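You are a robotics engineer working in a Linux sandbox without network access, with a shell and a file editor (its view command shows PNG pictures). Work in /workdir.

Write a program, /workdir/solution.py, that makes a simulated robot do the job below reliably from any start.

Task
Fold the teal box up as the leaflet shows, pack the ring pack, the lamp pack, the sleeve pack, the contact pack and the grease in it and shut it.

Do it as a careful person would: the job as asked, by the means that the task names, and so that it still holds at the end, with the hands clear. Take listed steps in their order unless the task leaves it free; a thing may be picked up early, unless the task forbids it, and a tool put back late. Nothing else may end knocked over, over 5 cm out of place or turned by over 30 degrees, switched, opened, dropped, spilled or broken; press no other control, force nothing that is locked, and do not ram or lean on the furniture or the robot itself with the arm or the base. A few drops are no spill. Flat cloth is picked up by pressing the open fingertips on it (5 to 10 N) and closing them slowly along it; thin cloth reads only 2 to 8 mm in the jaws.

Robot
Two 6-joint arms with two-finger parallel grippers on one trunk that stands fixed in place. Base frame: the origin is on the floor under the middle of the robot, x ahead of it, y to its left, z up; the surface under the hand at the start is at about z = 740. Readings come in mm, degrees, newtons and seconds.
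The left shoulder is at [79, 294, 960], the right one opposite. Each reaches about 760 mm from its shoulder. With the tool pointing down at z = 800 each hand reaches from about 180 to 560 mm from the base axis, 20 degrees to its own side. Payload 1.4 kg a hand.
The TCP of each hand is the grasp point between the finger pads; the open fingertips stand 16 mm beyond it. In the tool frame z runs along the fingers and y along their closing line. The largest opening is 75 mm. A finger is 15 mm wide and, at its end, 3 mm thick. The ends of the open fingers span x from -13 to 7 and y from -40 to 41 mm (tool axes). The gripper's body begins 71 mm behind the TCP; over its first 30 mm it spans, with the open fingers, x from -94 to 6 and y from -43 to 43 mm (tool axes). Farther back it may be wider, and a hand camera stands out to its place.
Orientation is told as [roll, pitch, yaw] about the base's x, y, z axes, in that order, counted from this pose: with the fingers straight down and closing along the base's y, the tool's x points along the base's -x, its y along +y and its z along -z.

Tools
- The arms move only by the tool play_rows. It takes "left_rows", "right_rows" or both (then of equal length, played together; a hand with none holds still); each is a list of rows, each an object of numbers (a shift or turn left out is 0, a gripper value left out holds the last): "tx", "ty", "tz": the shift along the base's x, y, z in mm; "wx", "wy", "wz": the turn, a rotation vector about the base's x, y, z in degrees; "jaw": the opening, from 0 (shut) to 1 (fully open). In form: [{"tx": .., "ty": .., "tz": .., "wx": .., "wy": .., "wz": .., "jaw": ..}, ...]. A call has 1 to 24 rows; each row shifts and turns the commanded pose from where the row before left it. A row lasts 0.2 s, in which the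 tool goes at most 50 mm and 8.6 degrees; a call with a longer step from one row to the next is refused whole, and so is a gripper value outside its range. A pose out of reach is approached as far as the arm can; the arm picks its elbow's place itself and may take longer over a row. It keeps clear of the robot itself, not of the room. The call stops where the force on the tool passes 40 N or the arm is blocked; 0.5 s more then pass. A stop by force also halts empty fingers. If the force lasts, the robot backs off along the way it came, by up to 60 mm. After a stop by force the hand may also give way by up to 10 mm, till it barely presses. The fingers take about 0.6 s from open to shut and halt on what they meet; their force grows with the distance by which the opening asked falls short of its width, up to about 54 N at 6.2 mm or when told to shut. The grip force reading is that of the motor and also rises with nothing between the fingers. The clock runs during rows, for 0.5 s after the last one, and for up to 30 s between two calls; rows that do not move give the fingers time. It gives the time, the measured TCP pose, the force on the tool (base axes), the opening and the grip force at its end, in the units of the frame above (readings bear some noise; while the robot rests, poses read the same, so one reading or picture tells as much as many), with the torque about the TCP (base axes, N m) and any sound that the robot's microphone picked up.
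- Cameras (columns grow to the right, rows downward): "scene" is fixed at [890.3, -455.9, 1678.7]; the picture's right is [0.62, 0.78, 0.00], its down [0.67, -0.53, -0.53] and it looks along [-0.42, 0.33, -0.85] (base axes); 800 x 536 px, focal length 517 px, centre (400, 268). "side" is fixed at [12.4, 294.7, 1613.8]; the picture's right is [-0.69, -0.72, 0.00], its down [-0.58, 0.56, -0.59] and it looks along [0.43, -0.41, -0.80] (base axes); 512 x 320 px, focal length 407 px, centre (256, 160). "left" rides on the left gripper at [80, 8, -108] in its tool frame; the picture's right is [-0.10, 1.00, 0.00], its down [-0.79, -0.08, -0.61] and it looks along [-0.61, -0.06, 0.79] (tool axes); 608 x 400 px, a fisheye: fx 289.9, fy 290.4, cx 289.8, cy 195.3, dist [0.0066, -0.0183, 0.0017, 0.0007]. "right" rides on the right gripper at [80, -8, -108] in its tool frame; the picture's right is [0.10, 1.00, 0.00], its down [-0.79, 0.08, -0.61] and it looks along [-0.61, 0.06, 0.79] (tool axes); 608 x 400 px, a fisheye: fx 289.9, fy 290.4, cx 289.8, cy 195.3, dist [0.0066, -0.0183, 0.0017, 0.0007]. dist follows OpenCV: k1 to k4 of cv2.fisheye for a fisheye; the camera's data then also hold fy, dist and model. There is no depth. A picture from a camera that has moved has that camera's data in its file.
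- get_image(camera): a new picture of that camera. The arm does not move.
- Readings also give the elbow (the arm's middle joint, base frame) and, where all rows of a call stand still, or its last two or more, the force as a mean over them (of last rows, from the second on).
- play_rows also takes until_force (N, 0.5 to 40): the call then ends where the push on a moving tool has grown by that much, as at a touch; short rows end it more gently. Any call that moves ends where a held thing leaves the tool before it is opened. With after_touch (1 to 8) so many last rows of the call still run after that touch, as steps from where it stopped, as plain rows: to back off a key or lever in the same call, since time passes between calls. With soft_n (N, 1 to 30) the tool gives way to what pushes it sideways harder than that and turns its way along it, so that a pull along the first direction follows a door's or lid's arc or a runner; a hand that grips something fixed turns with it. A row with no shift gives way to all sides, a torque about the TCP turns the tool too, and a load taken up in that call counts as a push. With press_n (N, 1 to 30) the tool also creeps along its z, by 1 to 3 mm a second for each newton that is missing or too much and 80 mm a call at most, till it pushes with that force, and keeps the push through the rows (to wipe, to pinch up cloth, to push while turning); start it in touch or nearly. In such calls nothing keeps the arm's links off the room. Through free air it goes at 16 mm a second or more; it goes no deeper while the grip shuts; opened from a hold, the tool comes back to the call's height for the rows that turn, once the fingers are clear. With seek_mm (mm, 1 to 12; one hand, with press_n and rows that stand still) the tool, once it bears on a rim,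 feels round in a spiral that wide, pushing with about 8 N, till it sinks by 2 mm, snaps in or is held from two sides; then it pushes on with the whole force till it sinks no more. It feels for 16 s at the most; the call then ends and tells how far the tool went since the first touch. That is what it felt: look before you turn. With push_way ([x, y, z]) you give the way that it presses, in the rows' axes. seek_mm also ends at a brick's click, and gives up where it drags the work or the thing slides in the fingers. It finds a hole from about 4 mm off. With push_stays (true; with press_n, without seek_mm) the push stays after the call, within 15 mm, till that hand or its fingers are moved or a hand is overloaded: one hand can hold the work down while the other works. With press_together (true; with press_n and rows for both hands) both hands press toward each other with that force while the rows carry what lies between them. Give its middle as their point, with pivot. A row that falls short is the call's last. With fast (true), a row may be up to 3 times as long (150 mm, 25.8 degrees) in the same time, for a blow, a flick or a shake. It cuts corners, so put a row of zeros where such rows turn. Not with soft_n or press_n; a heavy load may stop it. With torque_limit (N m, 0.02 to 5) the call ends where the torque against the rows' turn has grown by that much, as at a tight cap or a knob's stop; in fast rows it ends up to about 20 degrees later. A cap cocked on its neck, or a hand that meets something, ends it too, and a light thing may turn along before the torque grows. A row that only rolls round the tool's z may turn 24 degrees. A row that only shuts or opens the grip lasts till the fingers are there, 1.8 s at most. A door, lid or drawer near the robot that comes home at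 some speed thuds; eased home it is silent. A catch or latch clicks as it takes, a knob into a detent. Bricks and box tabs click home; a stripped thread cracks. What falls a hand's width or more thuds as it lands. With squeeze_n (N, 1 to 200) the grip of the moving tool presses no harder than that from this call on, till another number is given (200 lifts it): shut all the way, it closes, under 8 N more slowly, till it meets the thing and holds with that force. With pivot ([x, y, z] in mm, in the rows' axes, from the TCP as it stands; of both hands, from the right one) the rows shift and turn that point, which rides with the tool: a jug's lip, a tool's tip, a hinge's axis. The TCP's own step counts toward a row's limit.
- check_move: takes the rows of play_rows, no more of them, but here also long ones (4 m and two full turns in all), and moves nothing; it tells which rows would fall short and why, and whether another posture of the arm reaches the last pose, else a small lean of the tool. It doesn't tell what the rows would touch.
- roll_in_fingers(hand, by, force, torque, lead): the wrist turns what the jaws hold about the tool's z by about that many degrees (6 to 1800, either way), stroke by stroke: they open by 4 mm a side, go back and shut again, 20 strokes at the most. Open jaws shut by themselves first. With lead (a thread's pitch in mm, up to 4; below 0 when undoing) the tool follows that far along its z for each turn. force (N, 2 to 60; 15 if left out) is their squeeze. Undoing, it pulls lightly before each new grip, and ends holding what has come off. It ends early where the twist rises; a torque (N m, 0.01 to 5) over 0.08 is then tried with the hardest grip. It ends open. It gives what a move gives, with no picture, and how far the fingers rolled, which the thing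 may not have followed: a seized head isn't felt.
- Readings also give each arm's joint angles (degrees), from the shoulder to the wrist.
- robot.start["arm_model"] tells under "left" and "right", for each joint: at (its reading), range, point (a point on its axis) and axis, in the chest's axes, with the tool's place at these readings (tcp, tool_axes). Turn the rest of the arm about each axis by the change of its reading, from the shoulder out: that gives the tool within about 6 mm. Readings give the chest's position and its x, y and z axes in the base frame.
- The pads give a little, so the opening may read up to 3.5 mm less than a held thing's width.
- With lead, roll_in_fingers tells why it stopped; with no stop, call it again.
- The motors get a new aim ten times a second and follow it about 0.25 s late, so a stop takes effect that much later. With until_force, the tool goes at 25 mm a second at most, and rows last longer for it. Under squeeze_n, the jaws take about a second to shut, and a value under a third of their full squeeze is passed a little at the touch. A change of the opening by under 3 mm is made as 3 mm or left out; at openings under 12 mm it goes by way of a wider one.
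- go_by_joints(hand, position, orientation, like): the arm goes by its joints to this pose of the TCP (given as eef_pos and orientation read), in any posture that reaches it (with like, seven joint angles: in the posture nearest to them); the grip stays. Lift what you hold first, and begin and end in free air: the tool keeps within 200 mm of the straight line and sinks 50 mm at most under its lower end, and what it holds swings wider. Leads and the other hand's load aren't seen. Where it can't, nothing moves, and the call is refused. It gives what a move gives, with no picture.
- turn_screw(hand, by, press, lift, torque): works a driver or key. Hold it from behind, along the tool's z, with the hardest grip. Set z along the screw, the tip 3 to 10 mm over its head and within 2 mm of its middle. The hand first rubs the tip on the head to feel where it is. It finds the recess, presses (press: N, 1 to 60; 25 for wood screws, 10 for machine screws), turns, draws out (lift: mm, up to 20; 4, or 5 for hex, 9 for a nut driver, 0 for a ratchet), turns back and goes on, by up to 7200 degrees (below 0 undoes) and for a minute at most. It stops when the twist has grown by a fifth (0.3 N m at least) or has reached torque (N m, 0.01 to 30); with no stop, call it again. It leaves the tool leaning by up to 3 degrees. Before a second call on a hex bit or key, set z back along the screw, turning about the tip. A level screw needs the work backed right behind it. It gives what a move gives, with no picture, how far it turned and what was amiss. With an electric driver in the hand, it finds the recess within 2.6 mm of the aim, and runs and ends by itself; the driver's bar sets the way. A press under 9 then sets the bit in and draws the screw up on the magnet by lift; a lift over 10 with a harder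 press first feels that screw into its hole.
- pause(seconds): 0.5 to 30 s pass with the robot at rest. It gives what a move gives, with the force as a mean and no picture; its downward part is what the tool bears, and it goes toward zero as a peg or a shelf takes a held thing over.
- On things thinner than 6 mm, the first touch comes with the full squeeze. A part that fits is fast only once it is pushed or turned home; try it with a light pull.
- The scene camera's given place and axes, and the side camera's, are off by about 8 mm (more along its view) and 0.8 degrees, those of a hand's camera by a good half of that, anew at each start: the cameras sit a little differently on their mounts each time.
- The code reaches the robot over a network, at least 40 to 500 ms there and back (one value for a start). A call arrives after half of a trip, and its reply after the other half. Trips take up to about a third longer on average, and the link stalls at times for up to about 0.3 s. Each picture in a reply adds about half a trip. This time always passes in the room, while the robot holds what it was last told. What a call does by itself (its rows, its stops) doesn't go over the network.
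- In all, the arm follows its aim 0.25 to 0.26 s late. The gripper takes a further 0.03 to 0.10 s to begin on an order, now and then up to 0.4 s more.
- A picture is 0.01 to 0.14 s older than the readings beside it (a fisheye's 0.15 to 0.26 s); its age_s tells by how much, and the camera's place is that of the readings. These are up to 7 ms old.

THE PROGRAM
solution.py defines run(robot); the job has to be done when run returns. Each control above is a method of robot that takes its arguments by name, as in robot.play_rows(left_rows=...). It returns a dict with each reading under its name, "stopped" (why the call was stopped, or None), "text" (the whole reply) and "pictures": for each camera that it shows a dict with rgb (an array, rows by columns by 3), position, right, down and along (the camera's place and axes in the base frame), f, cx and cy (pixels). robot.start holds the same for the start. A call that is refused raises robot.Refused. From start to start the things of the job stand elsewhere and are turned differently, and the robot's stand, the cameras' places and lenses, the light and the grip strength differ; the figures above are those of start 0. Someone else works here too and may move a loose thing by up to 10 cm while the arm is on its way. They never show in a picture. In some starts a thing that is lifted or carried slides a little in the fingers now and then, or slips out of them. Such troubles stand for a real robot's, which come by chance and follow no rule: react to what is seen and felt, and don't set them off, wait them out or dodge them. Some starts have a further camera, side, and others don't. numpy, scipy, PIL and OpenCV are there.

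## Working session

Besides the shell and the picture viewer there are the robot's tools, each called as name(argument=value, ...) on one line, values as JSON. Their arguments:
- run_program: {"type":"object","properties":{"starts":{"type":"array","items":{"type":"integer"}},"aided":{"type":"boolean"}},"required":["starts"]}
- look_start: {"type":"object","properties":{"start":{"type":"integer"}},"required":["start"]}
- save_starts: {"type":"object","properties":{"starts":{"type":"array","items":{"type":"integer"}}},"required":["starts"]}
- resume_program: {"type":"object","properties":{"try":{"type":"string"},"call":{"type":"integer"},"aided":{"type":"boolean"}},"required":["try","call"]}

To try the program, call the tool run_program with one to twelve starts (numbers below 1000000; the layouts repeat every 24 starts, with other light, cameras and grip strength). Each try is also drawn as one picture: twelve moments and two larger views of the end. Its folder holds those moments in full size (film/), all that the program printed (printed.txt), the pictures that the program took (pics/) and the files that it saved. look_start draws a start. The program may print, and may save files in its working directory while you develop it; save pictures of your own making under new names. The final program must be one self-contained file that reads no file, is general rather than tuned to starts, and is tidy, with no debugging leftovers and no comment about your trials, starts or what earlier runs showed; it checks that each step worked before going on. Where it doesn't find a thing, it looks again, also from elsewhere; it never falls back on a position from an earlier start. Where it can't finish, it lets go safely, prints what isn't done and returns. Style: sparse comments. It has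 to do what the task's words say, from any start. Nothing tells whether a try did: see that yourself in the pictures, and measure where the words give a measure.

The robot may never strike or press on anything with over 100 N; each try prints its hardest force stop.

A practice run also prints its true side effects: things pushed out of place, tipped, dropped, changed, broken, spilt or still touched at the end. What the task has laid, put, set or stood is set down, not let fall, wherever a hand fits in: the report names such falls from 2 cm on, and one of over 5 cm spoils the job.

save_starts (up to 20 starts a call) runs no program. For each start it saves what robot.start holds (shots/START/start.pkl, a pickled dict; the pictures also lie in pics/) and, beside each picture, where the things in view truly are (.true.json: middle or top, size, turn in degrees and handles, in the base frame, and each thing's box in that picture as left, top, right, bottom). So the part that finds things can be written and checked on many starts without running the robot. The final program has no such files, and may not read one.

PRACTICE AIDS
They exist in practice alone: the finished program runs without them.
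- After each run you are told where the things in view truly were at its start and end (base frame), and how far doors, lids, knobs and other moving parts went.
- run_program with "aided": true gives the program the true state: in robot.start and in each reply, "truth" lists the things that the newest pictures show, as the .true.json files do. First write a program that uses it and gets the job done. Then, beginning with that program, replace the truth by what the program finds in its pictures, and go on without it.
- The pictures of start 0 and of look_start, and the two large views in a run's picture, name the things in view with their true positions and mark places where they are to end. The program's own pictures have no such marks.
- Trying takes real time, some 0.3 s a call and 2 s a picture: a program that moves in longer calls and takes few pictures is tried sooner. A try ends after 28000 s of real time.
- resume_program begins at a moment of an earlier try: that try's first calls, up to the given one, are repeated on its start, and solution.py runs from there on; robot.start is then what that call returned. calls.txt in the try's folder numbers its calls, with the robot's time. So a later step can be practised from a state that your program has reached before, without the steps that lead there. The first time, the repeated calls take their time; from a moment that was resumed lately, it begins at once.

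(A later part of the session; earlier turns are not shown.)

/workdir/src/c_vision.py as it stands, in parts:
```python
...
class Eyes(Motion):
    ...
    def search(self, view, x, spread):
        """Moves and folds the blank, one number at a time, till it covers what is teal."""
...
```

```bash
cd /workdir; for d in runs/083_*; do echo "--- $(basename $d): $(grep -h "^[a-zA-Z].*\|BAD\|STOP" $d/out.txt | grep -v "^edge" | cut -c1-130 | tr '\n' '|')"; done; echo; awk '/^== 14/,0' runs/083_start379/out.txt | cut -c1-230 | grep -v "restate" | head -120
```

```text
--- 083_start361: DONE real 52.773051953315736|
--- 083_start364: DONE real 48.54035401741664|
--- 083_start366: DONE real 47.389850501219435|
--- 083_start367: DONE real 51.57601781686147|
--- 083_start370: DONE real 50.21637178262075|
--- 083_start374: DONE real 46.46637104749679|
--- 083_start375: DONE real 49.03653821150462|
--- 083_start376: DONE real 43.878037011623384|
--- 083_start377: DONE real 51.61781983772914|
--- 083_start379: Not done: creasing the wings (it failed every time), and all that comes after it.|
--- 083_start381: DONE real 50.11041640440623|
--- 083_start382: DONE real 43.45748394727707|

== 14 creasing the back ears after #235 real 34
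#236 slide t=555 l[89 -24 31] e[-10 0 5] F[3 0 1] o9/56 | 446,-46,188 t2 z745 
#237 look t=557 r[76 177 179] e[5 1 4] F[2 1 0] o30/0 | 
 fit right ok 284/1 e[-0.8 1.4 -0.6] T:74/84 RBe:14/70 Rw:72/61
#239 set_back_ears t=559 l[31 -83 26] e[-5 4 0] F[0 0 9] o9/56 | 446,-45,188 
#240 sweep t=562 r[-96 134 100] e[2 0 4] F[8 -1 0] o0/43 | B=-2
#241 sweep t=567 r[-94 45 22] e[-1 0 6] F[5 1 1] o0/43 | 449,-43,189 LBe=172
#242 sweep t=570 r[-96 135 98] e[2 1 -3] F[0 0 -2] o0/43 | LBe=95
#243 sweep t=572 r[100 132 97] e[2 -2 1] F[-6 0 -1] o0/43 | 
#244 sweep t=578 r[91 47 19] e[-1 3 3] F[-6 1 1] o0/43 | 445,-42,188 R=89 RBe=172 B=0
#245 sweep t=581 r[101 134 100] e[3 0 -1] F[2 -1 -3] o0/43 | RBe=95
#246 set_back_ears t=582 l[31 -85 28] e[-5 2 2] F[3 -3 0] o9/56 | 444,-42,188 
== 15 creasing the wings after #246 real 36
#247 park t=586 r[194 352 190] e[1 -1 0] F[-2 0 -2] o0/44 | 444,-42,189 
#248 leave_wall t=588 l[31 -85 112] e[-1 0 -1] F[5 -5 -1] o40/0 | T=83 I=96
#249 hold t=590 l[44 25 101] e[-1 0 3] F[5 -9 -2] o0/43 | 
#250 hold t=594 l[50 25 0] e[5 0 -3] F[-1 0 19] o0/43 | 
#251 look t=596 r[73 232 179] e[2 -2 4] F[0 1 1] o0/43 | 
 fit right ok 292/0 e[-1.7 0. -1.5] T:73/83
#253 lay t=601 r[-140 236 100] e[2 1 4] F[12 1 -1] o0/44 | 
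#254 lay t=603 r[-117 236 35] e[-4 1 4] F[-8 0 -2] o0/43 | Lw=87
#255 lay t=605 r[-83 236 32] e[-1 1 1] F[-5 0 0] o0/43 | 444,-42,188 Lid=0 Lw=124
#256 lay t=607 r[-63 237 18] e[6 2 -4] F[-5 -1 2] o0/43 | Lw=160
#257 lay t=612 r[-49 236 3] e[19 1 -5] F[1 1 11] o0/44 | Lw=86
#258 lay t=616 r[-130 236 99] e[2 1 -3] F[8 0 -2] o0/43 | Lw=73
#259 look t=619 r[71 233 176] e[0 -1 1] F[-2 -1 0] o0/43 | 
 fit right ok 286/0 e[-0.6 -2.5 0. ] T:72/83
#261 lay t=624 r[143 235 97] e[1 0 1] F[-6 1 0] o0/44 | 
#262 lay t=626 r[119 236 33] e[7 1 2] F[0 2 2] o0/43 | Rw=63
#263 lay t=628 r[89 235 33] e[7 0 2] F[6 1 1] o0/43 | Rw=105
#264 lay t=629 r[84 235 32] e[10 0 0] F[6 0 2] o0/43 | Rw=113
#265 lay t=631 r[71 235 23] e[10 0 0] F[2 1 2] o0/43 | Rw=142
#266 lay t=636 r[67 237 8] e[2 2 0] F[0 0 7] o0/43 | Rw=172
#267 lay t=639 r[134 234 101] e[2 -1 -1] F[0 0 -2] o0/43 | Rw=98
#268 park t=642 r[196 349 191] e[2 -3 1] F[5 -2 -3] o0/43 | 
#269 rise t=644 l[50 25 107] e[1 0 -3] F[6 -7 -2] o0/44 | 
#270 look t=646 l[93 36 170] e[1 0 -5] F[1 0 -2] o0/43 | 
 fit left ok 196/1 e[-3.2 -3.7 0.4] T:72/83
#272 look t=649 l[49 -108 172] e[0 4 -3] F[-3 1 0] o0/43 | 
 fit left ok 229/12 e[4. -2.3 -0.9] T:72/83
#274 take_wall t=652 l[45 -82 107] e[3 1 3] F[0 0 1] o44/0 | 
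#275 take_wall t=654 l[26 -78 30] e[1 5 4] F[2 -3 2] o44/0 | 
#276 take_wall t=656 l[26 -80 30] e[1 3 4] F[1 -1 0] o9/56 | 444,-48,188 I=98
#277 park t=657 r[194 353 192] e[1 -2 2] F[1 0 1] o0/43 | 
#278 leave_wall t=660 l[28 -80 115] e[2 0 0] F[0 1 -3] o40/0 | T=82 I=97
#279 hold t=662 l[45 26 101] e[0 1 3] F[-3 5 0] o0/43 | 
#280 hold t=666 l[49 25 1] e[4 0 -2] F[-1 1 19] o0/43 | 
#281 look t=668 r[73 235 178] e[2 1 3] F[0 1 0] o0/43 | 
 fit right ok 297/0 e[-1.6 -1.9 -0.5] T:70/82
#283 lay t=672 r[-138 237 102] e[4 2 5] F[9 0 0] o0/43 | 
#284 lay t=675 r[-113 236 33] e[-1 1 1] F[-6 0 0] o0/43 | Lw=86
#285 lay t=677 r[-76 236 27] e[6 1 -4] F[-4 1 2] o0/43 | Lw=135
#286 lay t=679 r[-43 235 10] e[26 0 -13] F[3 1 2] o0/43 | 443,-48,188 Lw=125
#287 lay t=684 r[-36 235 2] e[32 0 -5] F[4 1 12] o0/43 | Lw=88
#288 lay t=687 r[-129 234 99] e[3 -1 -2] F[1 0 -4] o0/43 | Lw=70
#289 park t=691 r[191 351 192] e[1 3 2] F[-6 2 1] o0/43 | 
#290 rise t=693 l[44 18 105] e[0 -1 -5] F[2 -2 -2] o0/44 | 444,-48,188 
#291 look t=695 l[93 38 173] e[0 2 -2] F[-1 1 0] o0/43 | 
 fit left ok 199/0 e[-3.1 -3. -0.4] T:70/82
#293 look t=698 l[51 -108 175] e[1 3 0] F[-2 2 0] o0/42 | 
 fit left ok 197/2 e[0.7 -2.2 -1.3] T:70/82
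#295 take_wall t=701 l[43 -82 107] e[2 1 2] F[0 0 1] o44/0 | 
#296 take_wall t=703 l[26 -79 31] e[1 4 5] F[0 0 1] o44/0 | 
#297 take_wall t=705 l[26 -80 30] e[1 3 4] F[2 -2 0] o9/56 | 444,-53,187 I=98 LBe=94
#298 park t=706 r[189 352 191] e[2 2 1] F[-2 0 0] o0/43 | 
#299 leave_wall t=708 l[28 -80 116] e[2 0 1] F[2 -1 -2] o40/0 | 
#300 hold t=711 l[47 24 101] e[2 -1 3] F[4 -5 -1] o0/44 | 
#301 hold t=714 l[50 27 1] e[5 2 -2] F[-1 3 18] o0/43 | 
#302 look t=717 r[74 235 178] e[3 1 3] F[2 0 0] o0/43 | 
 fit right ok 289/0 e[-1. -1.4 0.2] T:69/82
#304 lay t=721 r[-138 237 100] e[4 2 4] F[11 1 -1] o0/43 | 
#305 lay t=724 r[-112 237 33] e[0 2 2] F[-4 1 0] o0/43 | Lw=87
#306 lay t=726 r[-75 236 30] e[8 1 -2] F[-8 1 -1] o0/43 | Lw=135
#307 lay t=728 r[-49 236 13] e[20 1 -10] F[-2 0 1] o0/43 | Lw=148
#308 lay t=733 r[-32 236 3] e[36 1 -5] F[7 -1 14] o0/43 | Lw=89
#309 lay t=736 r[-128 235 99] e[4 0 -2] F[0 -1 -1] o0/43 | Lw=70
#310 park t=740 r[188 345 191] e[0 0 1] F[-6 2 1] o0/43 | 
#311 rise t=742 l[49 22 105] e[1 1 -5] F[2 -2 -3] o0/43 | 
#312 look t=744 l[93 38 173] e[1 2 -2] F[-1 2 0] o0/43 | 
 fit left ok 196/0 e[-2.5 -3.7 0.1] T:69/82
#314 let_go t=746 l[92 38 176] e[1 2 4] F[1 -1 0] o0/43 | 
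#315 let_go t=748 l[93 39 179] e[1 1 2] F[0 -1 -1] o14/0 | 
#316 let_go t=749 r[187 343 192] e[0 0 1] F[-1 1 0] o0/43 | 
#317 let_go t=751 r[187 344 193] e[1 0 1] F[-1 0 0] o14/0 | 
#318 park t=754 l[65 -364 191] e[-1 4 1] F[3 -2 -2] o14/0 | Lid=1
#320 park t=757 r[187 343 193] e[1 0 3] F[1 -1 -1] o14/0 | 
Not done: creasing the wings (it failed every time), and all that comes after it.
```

```bash
cd /workdir; python3 - <<'E'
import glob,re
for f in sorted(glob.glob('runs/08[123]_start*/out.txt')):
    t=open(f).read()
    m=re.search(r'== 15 .*?(?:== 16|\Z)',t,re.S)
    if not m: continue
    out=[];cur=[]
    for l in m[0].split('\n'):
        p=re.search(r' lay t=\d+ r\[(-?\d+) (-?\d+) (-?\d+)\] e\[(-?\d+) (-?\d+) (-?\d+)\] F\[(-?\d+)',l)
        if p:
            w=re.search(r'[LR]w=(\d+)',l)
            if int(p[3])>80:
                if cur: out.append(' '.join(cur)+f" =>{w and w[1]}"); cur=[]
            else: cur.append(f"{p[1]},{p[3]}({p[4]})"+(f"/{w[1]}" if w else ''))
    print(f[5:17],' || '.join(o for o in out if o[0]=='-'))
E
```

```text
081_start241 -118,32(-6)/82 -84,29(-2)/120 -75,22(-6)/136 -67,20(-4)/149 -61,7(5)/172 =>99
081_start254 -116,30(-4)/83 -84,29(-2)/121 -70,21(-1)/146 -64,6(4)/172 =>98
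081_start255 -117,34(-5)/80 -82,32(0)/121 -67,22(2)/148 -61,8(7)/172 =>99
081_start259 -119,33(-7)/79 -85,30(-3)/120 -76,23(-7)/137 -67,22(-6)/148 -62,9(3)/172 =>99
081_start298 
081_start304 -117,32(-5)/84 -84,28(-2)/121 -72,21(-3)/142 -65,19(0)/152 -60,7(7)/172 =>100
081_start305 -118,32(-6)/81 -84,30(-2)/120 -70,21(-1)/146 -64,6(4)/172 =>98
081_start308 -117,33(-5)/79 -83,29(-1)/122 -73,22(-4)/140 -66,20(-1)/152 -60,8(6)/172 =>99
081_start309 -117,32(-5)/79 -83,27(-1)/121 -73,20(-4)/142 -66,18(-1)/153 -61,7(6)/172 =>99
082_start336 -118,33(-6)/82 -83,29(-1)/121 -72,20(-3)/144 -67,7(1)/172 =>98
082_start338 -118,33(-6)/80 -83,30(-1)/121 -71,21(-2)/144 -66,7(2)/172 =>98
082_start339 -116,33(-4)/82 -83,30(-1)/120 -68,20(1)/148 -62,6(6)/172 =>99
082_start341 
082_start344 -117,34(-5)/85 -83,32(-1)/124 -62,18(7)/158 -44,1(24)/84 =>73 || -114,33(-2)/84 -77,28(5)/131 -57,14(12)/163 -54,6(15)/172 =>101
082_start345 -120,34(-8)/86 -87,31(-4)/123 -84,33(-7)/126 -48,13(16)/125 -34,3(32)/80 =>70 || -116,33(-4)/82 -81,29(1)/127 -66,18(3)/156 -63,7(5)/172 =>100
082_start347 -117,34(-5)/77 -82,29(0)/120 -69,21(1)/144 -60,6(8)/172 =>98
082_start348 -118,31(-6)/81 -84,28(-2)/121 -74,20(-5)/143 -64,18(0)/156 -60,7(6)/172 =>100
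082_start349 -117,32(-5)/80 -83,29(0)/122 -69,20(0)/147 -65,7(3)/172 =>98
082_start354 -118,35(-6)/75 -81,31(1)/122 -67,21(2)/148 -60,7(8)/172 =>99
082_start356 -117,31(-5)/80 -84,29(-2)/120 -71,19(-2)/148 -65,6(3)/172 =>99
082_start359 -117,34(-5)/79 -82,32(0)/120 -65,20(4)/152 -60,5(8)/172 =>99
083_start361 -121,33(-9)/83 -89,30(-6)/121 -83,31(-8)/124 -62,19(0)/157 -59,8(6)/172 =>100
083_start364 -116,33(-4)/80 -83,30(-1)/120 -71,21(-1)/144 -63,5(5)/172 =>98
083_start366 -118,31(-6)/79 -84,28(-1)/121 -72,19(-3)/146 -66,18(0)/154 -62,5(4)/172 =>99
083_start367 -118,31(-6)/80 -83,29(-1)/121 -70,20(-1)/146 -65,7(3)/172 =>99
083_start370 -118,35(-6)/88 -84,32(-2)/125 -60,17(9)/160 -35,1(33)/79 =>None || -115,32(-3)/86 -80,29(2)/127 -62,17(7)/158 -59,7(9)/172 =>100
083_start374 -116,35(-3)/81 -81,31(1)/124 -65,20(4)/153 -61,7(7)/172 =>99
083_start375 -119,35(-7)/83 -86,32(-4)/121 -82,32(-4)/125 -61,20(4)/157 -59,8(8)/172 =>99
083_start376 -118,36(-6)/78 -82,32(0)/120 -70,23(0)/142 -64,7(5)/172 =>98
083_start377 -119,32(-7)/81 -83,30(-1)/120 -73,21(-4)/141 -66,20(-1)/150 -60,7(7)/172 =>99
083_start379 -117,35(-4)/87 -83,32(-1)/124 -63,18(6)/160 -49,3(19)/86 =>73 || -113,33(-1)/86 -76,27(6)/135 -43,10(26)/125 -36,2(32)/88 =>70 || -112,33(0)/87 -75,30(8)/135 -49,13(20)/148 -32,3(36)/89 =>70
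083_start381 -117,29(-5)/84 -81,30(1)/120 -70,22(-1)/146 -66,9(2)/172 =>99
083_start382 -117,31(-4)/80 -83,28(-1)/121 -70,20(0)/146 -63,6(5)/172 =>98
```

```bash
cd /workdir; python3 - <<'E'
import glob,re
for step,nxt in ((15,16),(4,5),(5,6)):
  print('step',step)
  for f in sorted(glob.glob('runs/08[23]_start*/out.txt'))[::2]:
    t=open(f).read()
    m=re.search(rf'== {step} .*?(?:== {nxt} |\Z)',t,re.S)
    if not m: continue
    out=[];cur=[]
    for l in m[0].split('\n'):
        p=re.search(r' lay t=\d+ r\[(-?\d+) (-?\d+) (-?\d+)\] e\[(-?\d+) (-?\d+) (-?\d+)\] F\[(-?\d+)',l)
        if p:
            w=re.search(r'[LR]w=(\d+)' if step==15 else r' [LR]=(\d+)',l)
            if int(p[3])>80:
                if cur: out.append(' '.join(cur)+f" =>{w and w[1]}"); cur=[]
            else: cur.append(f"{p[1]},{p[3]}({p[4]})"+(f"/{w[1]}" if w else ''))
    print(f[5:17],' || '.join(o for o in out if o[0]!='-' or step!=15))
E
```

```text
step 15
082_start336 118,31(6)/66 90,30(8)/107 87,29(14)/113 82,28(14)/118 70,18(15)/151 68,8(5)/172 =>99
082_start339 118,33(6)/63 87,32(5)/108 86,32(10)/110 83,31(11)/115 71,21(12)/144 68,7(4)/172 =>97
082_start344 116,32(4)/62 88,31(6)/100 86,30(10)/105 84,30(12)/108 70,21(12)/141 67,6(3)/172 =>97
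082_start347 120,34(8)/63 87,33(5)/110 85,32(8)/115 72,23(9)/143 71,21(11)/147 68,7(3)/172 =>98
082_start349 118,31(6)/64 85,31(3)/112 85,31(7)/113 72,21(7)/144 71,21(9)/146 68,8(2)/172 =>98
082_start356 118,32(6)/63 90,30(7)/105 87,29(13)/111 81,29(12)/113 64,23(8)/121 58,8(-5)/166 =>92
083_start361 114,32(2)/64 85,33(3)/106 70,24(1)/138 64,8(-4)/172 =>98
083_start366 118,29(5)/64 90,29(8)/106 85,28(11)/114 85,27(14)/117 73,17(15)/149 71,16(18)/154 70,6(8)/172 =>99
083_start370 114,34(2) 85,33(3)/101 84,33(5)/103 70,25(5)/133 63,7(-3)/172 =>96
083_start375 113,34(1) 83,33(1)/105 70,25(1)/134 62,8(-6)/171 =>96
083_start377 117,31(5)/65 90,29(7)/107 86,28(12)/115 84,28(14)/119 73,19(17)/148 66,18(14)/156 61,8(0)/172 =>100
083_start381 119,31(7)/66 93,28(11)/100 83,28(14)/103 70,18(13)/94 74,4(11)/95 =>61 || 119,31(7)/66 92,30(9)/107 88,29(16)/115 80,29(15)/116 69,20(17)/148 67,10(6)/172 =>99
step 4
082_start336 125,32(9)/66 96,30(9)/104 93,29(17)/110 89,28(20)/116 75,22(19)/137 74,18(9)/146 =>83
082_start339 123,30(6)/67 94,30(8)/105 89,29(11)/114 81,22(15)/136 79,21(22)/138 79,21(28)/139 78,20(33)/140 78,16(18)/148 =>86
082_start344 124,32(7)/68 95,29(9)/107 91,27(14)/115 89,26(17)/120 82,21(24)/137 82,20(33)/139 81,19(37)/140 81,14(21)/148 =>86
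082_start347 126,32(9)/65 95,31(9)/104 91,30(14)/112 89,30(17)/116 80,23(21)/137 79,22(27)/138 78,22(33)/140 78,22(35)/141 78,16(18)/148 =>86
082_start349 123,28(7)/68 95,28(9)/104 92,27(15)/112 90,26(19)/117 88,26(21)/120 76,21(22)/136 75,17(10)/147 =>84
082_start356 124,30(7)/67 95,29(8)/104 89,28(12)/115 80,22(15)/136 79,22(22)/138 78,21(27)/139 77,20(32)/140 77,17(17)/148 =>86
083_start361 123,29(6)/69 96,28(10)/103 92,28(16)/113 89,26(19)/118 82,21(25)/137 81,21(33)/139 81,20(37)/140 81,17(21)/148 =>86
083_start366 123,29(7)/68 94,29(7)/106 91,28(13)/112 89,28(16)/116 81,21(20)/137 80,21(28)/138 80,21(35)/139 79,20(36)/140 79,16(19)/148 =>86
083_start370 124,31(7)/67 95,30(8)/104 90,29(13)/114 89,29(16)/116 80,23(20)/136 80,22(27)/138 79,22(33)/139 78,21(35)/141 78,16(18)/148 =>86
083_start375 123,32(6)/68 93,31(7)/106 89,30(11)/114 79,24(13)/136 78,23(19)/138 78,22(24)/139 77,22(27)/140 77,18(15)/148 =>86
083_start377 124,31(7)/68 97,29(10)/102 92,28(17)/111 89,27(20)/118 78,22(22)/137 78,21(28)/138 78,21(32)/139 77,21(34)/140 78,16(17)/148 =>86
083_start381 125,30(9)/67 97,28(11)/104 93,27(18)/114 88,27(21)/118 76,22(22)/136 76,19(11)/145 =>82
step 5
082_start336 -128,38(-11)/76 -87,33(0)/121 -80,26(-6)/135 -78,26(-11) -76,28(-14)/136 -86,15(-18) =>79
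082_start339 -128,35(-11)/75 -92,33(-6)/112 -90,33(-10)/115 -89,32(-12)/117 -77,26(-14)/135 -77,27(-17)/136 -76,27(-20) -87,14(-21) =>80
082_start344 -127,35(-10)/75 -89,32(-2)/115 -78,24(-5)/135 -78,25(-10)/136 -77,25(-14) -75,27(-16) -85,14(-19)/137 =>80
082_start347 -126,36(-9)/75 -90,34(-3)/112 -89,34(-6)/113 -77,26(-7)/135 -77,26(-11) -76,27(-13)/136 -88,13(-20) =>79
082_start349 -131,36(-14)/74 -90,33(-4)/118 -88,31(-5)/122 -79,25(-10)/135 -79,26(-15)/136 -76,28(-18) -87,15(-21) =>80
082_start356 -129,37(-12)/75 -88,32(-2)/120 -80,25(-6)/135 -79,25(-12) -76,27(-15)/136 -86,14(-19) =>79
083_start361 -129,37(-13)/75 -88,32(-1)/120 -79,26(-6)/135 -79,26(-11) -77,27(-15) -75,28(-17)/136 -86,16(-20) =>80
083_start366 -127,35(-10)/76 -91,32(-4)/113 -91,33(-9) -88,32(-12)/117 -78,26(-14)/135 -78,26(-18)/136 -75,28(-20) -87,15(-22) =>79
083_start370 -127,36(-11)/74 -90,34(-3)/114 -89,34(-6) -78,26(-8)/135 -78,26(-13) -77,27(-16)/136 -75,28(-19) -86,15(-20)/137 =>80
083_start375 -127,36(-10)/75 -90,34(-4)/113 -90,34(-8) -89,34(-11)/115 -78,27(-13)/135 -76,27(-16) -89,14(-22)/134 =>78
083_start377 -128,37(-12)/76 -88,32(-1)/121 -79,25(-6)/135 -79,26(-12) -76,27(-15)/136 -85,16(-17) =>80
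083_start381 -129,37(-13)/75 -89,34(-2)/118 -80,25(-7)/134 -79,25(-13)/135 -75,28(-15) -87,14(-20)/134 =>78
```

```bash
cd /workdir; cat > dev/retries.py <<'E'
import glob,re,sys,collections
KEY={'raising the near':('twist','crack'),'raising the far':('twist','crack'),'creasing the near':('lay',),'creasing the far':('lay',),'folding':('sweep',),'rolling':('roll_front','turn_inner_wall_down','press_tabs'),'bending':('bend','slide'),'creasing the wings':('lay',),'raising the back':('raise_back','slide'),'packing':('take_up','carry_to','hunt','fetch'),'shutting':('tuck',),'clearing':('take_up','hunt')}
T=collections.defaultdict(lambda:collections.defaultdict(list))
for pat in sys.argv[1:]:
  for f in sorted(glob.glob(f'/workdir/runs/{pat}_start*/out.txt')):
    for m in re.finditer(r'== \d+ (.*?) after.*?\n(.*?)(?===|\Z)',open(f).read(),re.S):
        names=re.findall(r'^#\d+ (\w+)',m[2],re.M)
        for k,fs in KEY.items():
            if m[1].startswith(k):
                for fn in fs:
                    n=names.count(fn) if fn in('turn_inner_wall_down','tuck','press_tabs','bend') else sum(a==fn and b!=fn for a,b in zip(names,['']+names))
                    T[m[1],fn][n].append(f.split('start')[1][:-8])
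for k,v in T.items(): print(k,{n:(len(s) if len(s)>3 else ','.join(s)+'#') for n,s in sorted(v.items())})
E
python3 dev/retries.py 081 082 083
```

```text
('clearing the table', 'take_up') {0: '344#', 1: 6, 2: 7, 3: 9, 4: 4, 5: 8, 6: '309#'}
('clearing the table', 'hunt') {0: 32, 1: 4}
('raising the near side', 'twist') {1: 36}
('raising the near side', 'crack') {1: 32, 2: 4}
('raising the far side', 'twist') {1: 36}
('raising the far side', 'crack') {1: 33, 2: '311,349,354#'}
('creasing the near side', 'lay') {1: 36}
('creasing the far side', 'lay') {1: 36}
('folding the far back ear', 'sweep') {1: 24, 2: 12}
('folding the near back ear', 'sweep') {1: 36}
('folding the far front ear', 'sweep') {1: 36}
('folding the near front ear', 'sweep') {1: 36}
('rolling the front wall over', 'roll_front') {2: 25, 3: 8, 4: '308,311,349#'}
('rolling the front wall over', 'turn_inner_wall_down') {1: '299#', 3: '311#', 5: 9, 6: 5, 7: 12, 8: '298,305#', 9: '356#', 10: '297,349#', 14: '304#', 15: '308#', 19: '309#'}
('rolling the front wall over', 'press_tabs') {0: '299,311#', 6: 34}
('bending the near wing', 'bend') {8: 33, 18: '297#'}
('bending the near wing', 'slide') {1: 34}
('bending the flap', 'bend') {8: 33}
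('bending the flap', 'slide') {1: 33}
('bending the far wing', 'bend') {8: 33}
('bending the far wing', 'slide') {1: 33}
('creasing the wings', 'lay') {2: 28, 3: 4, 4: '379#'}
('raising the back wall', 'raise_back') {1: 32}
('raising the back wall', 'slide') {1: 32}
('packing the ring pack', 'take_up') {1: 28, 2: '254,305,348#', 4: '308#'}
('packing the ring pack', 'carry_to') {1: 28, 2: 4}
('packing the ring pack', 'hunt') {0: 28, 1: '254,356,374#', 2: '308#'}
('packing the ring pack', 'fetch') {0: 28, 1: '254,356,374#', 2: '308#'}
('packing the lamp pack', 'take_up') {1: 28, 2: '308,348#', 3: '259#', 4: '344#'}
('packing the lamp pack', 'carry_to') {1: 30, 2: '348#', 3: '259#'}
('packing the lamp pack', 'hunt') {0: 31, 3: '259#'}
('packing the lamp pack', 'fetch') {0: 31, 2: '259#'}
('packing the sleeve pack', 'take_up') {1: 30, 2: '259#'}
('packing the sleeve pack', 'carry_to') {1: 31}
('packing the sleeve pack', 'hunt') {0: 31}
('packing the sleeve pack', 'fetch') {0: 31}
('packing the contact pack', 'take_up') {1: 30, 2: '361#'}
('packing the contact pack', 'carry_to') {1: 31}
('packing the contact pack', 'hunt') {0: 31}
('packing the contact pack', 'fetch') {0: 31}
('packing the grease', 'take_up') {1: 28, 2: '308,364,367#'}
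('packing the grease', 'carry_to') {1: 31}
('packing the grease', 'hunt') {0: 30, 1: '308#'}
('packing the grease', 'fetch') {0: 31}
('shutting the lid', 'tuck') {8: '341#', 9: 23, 10: 6, 11: '304#'}
```

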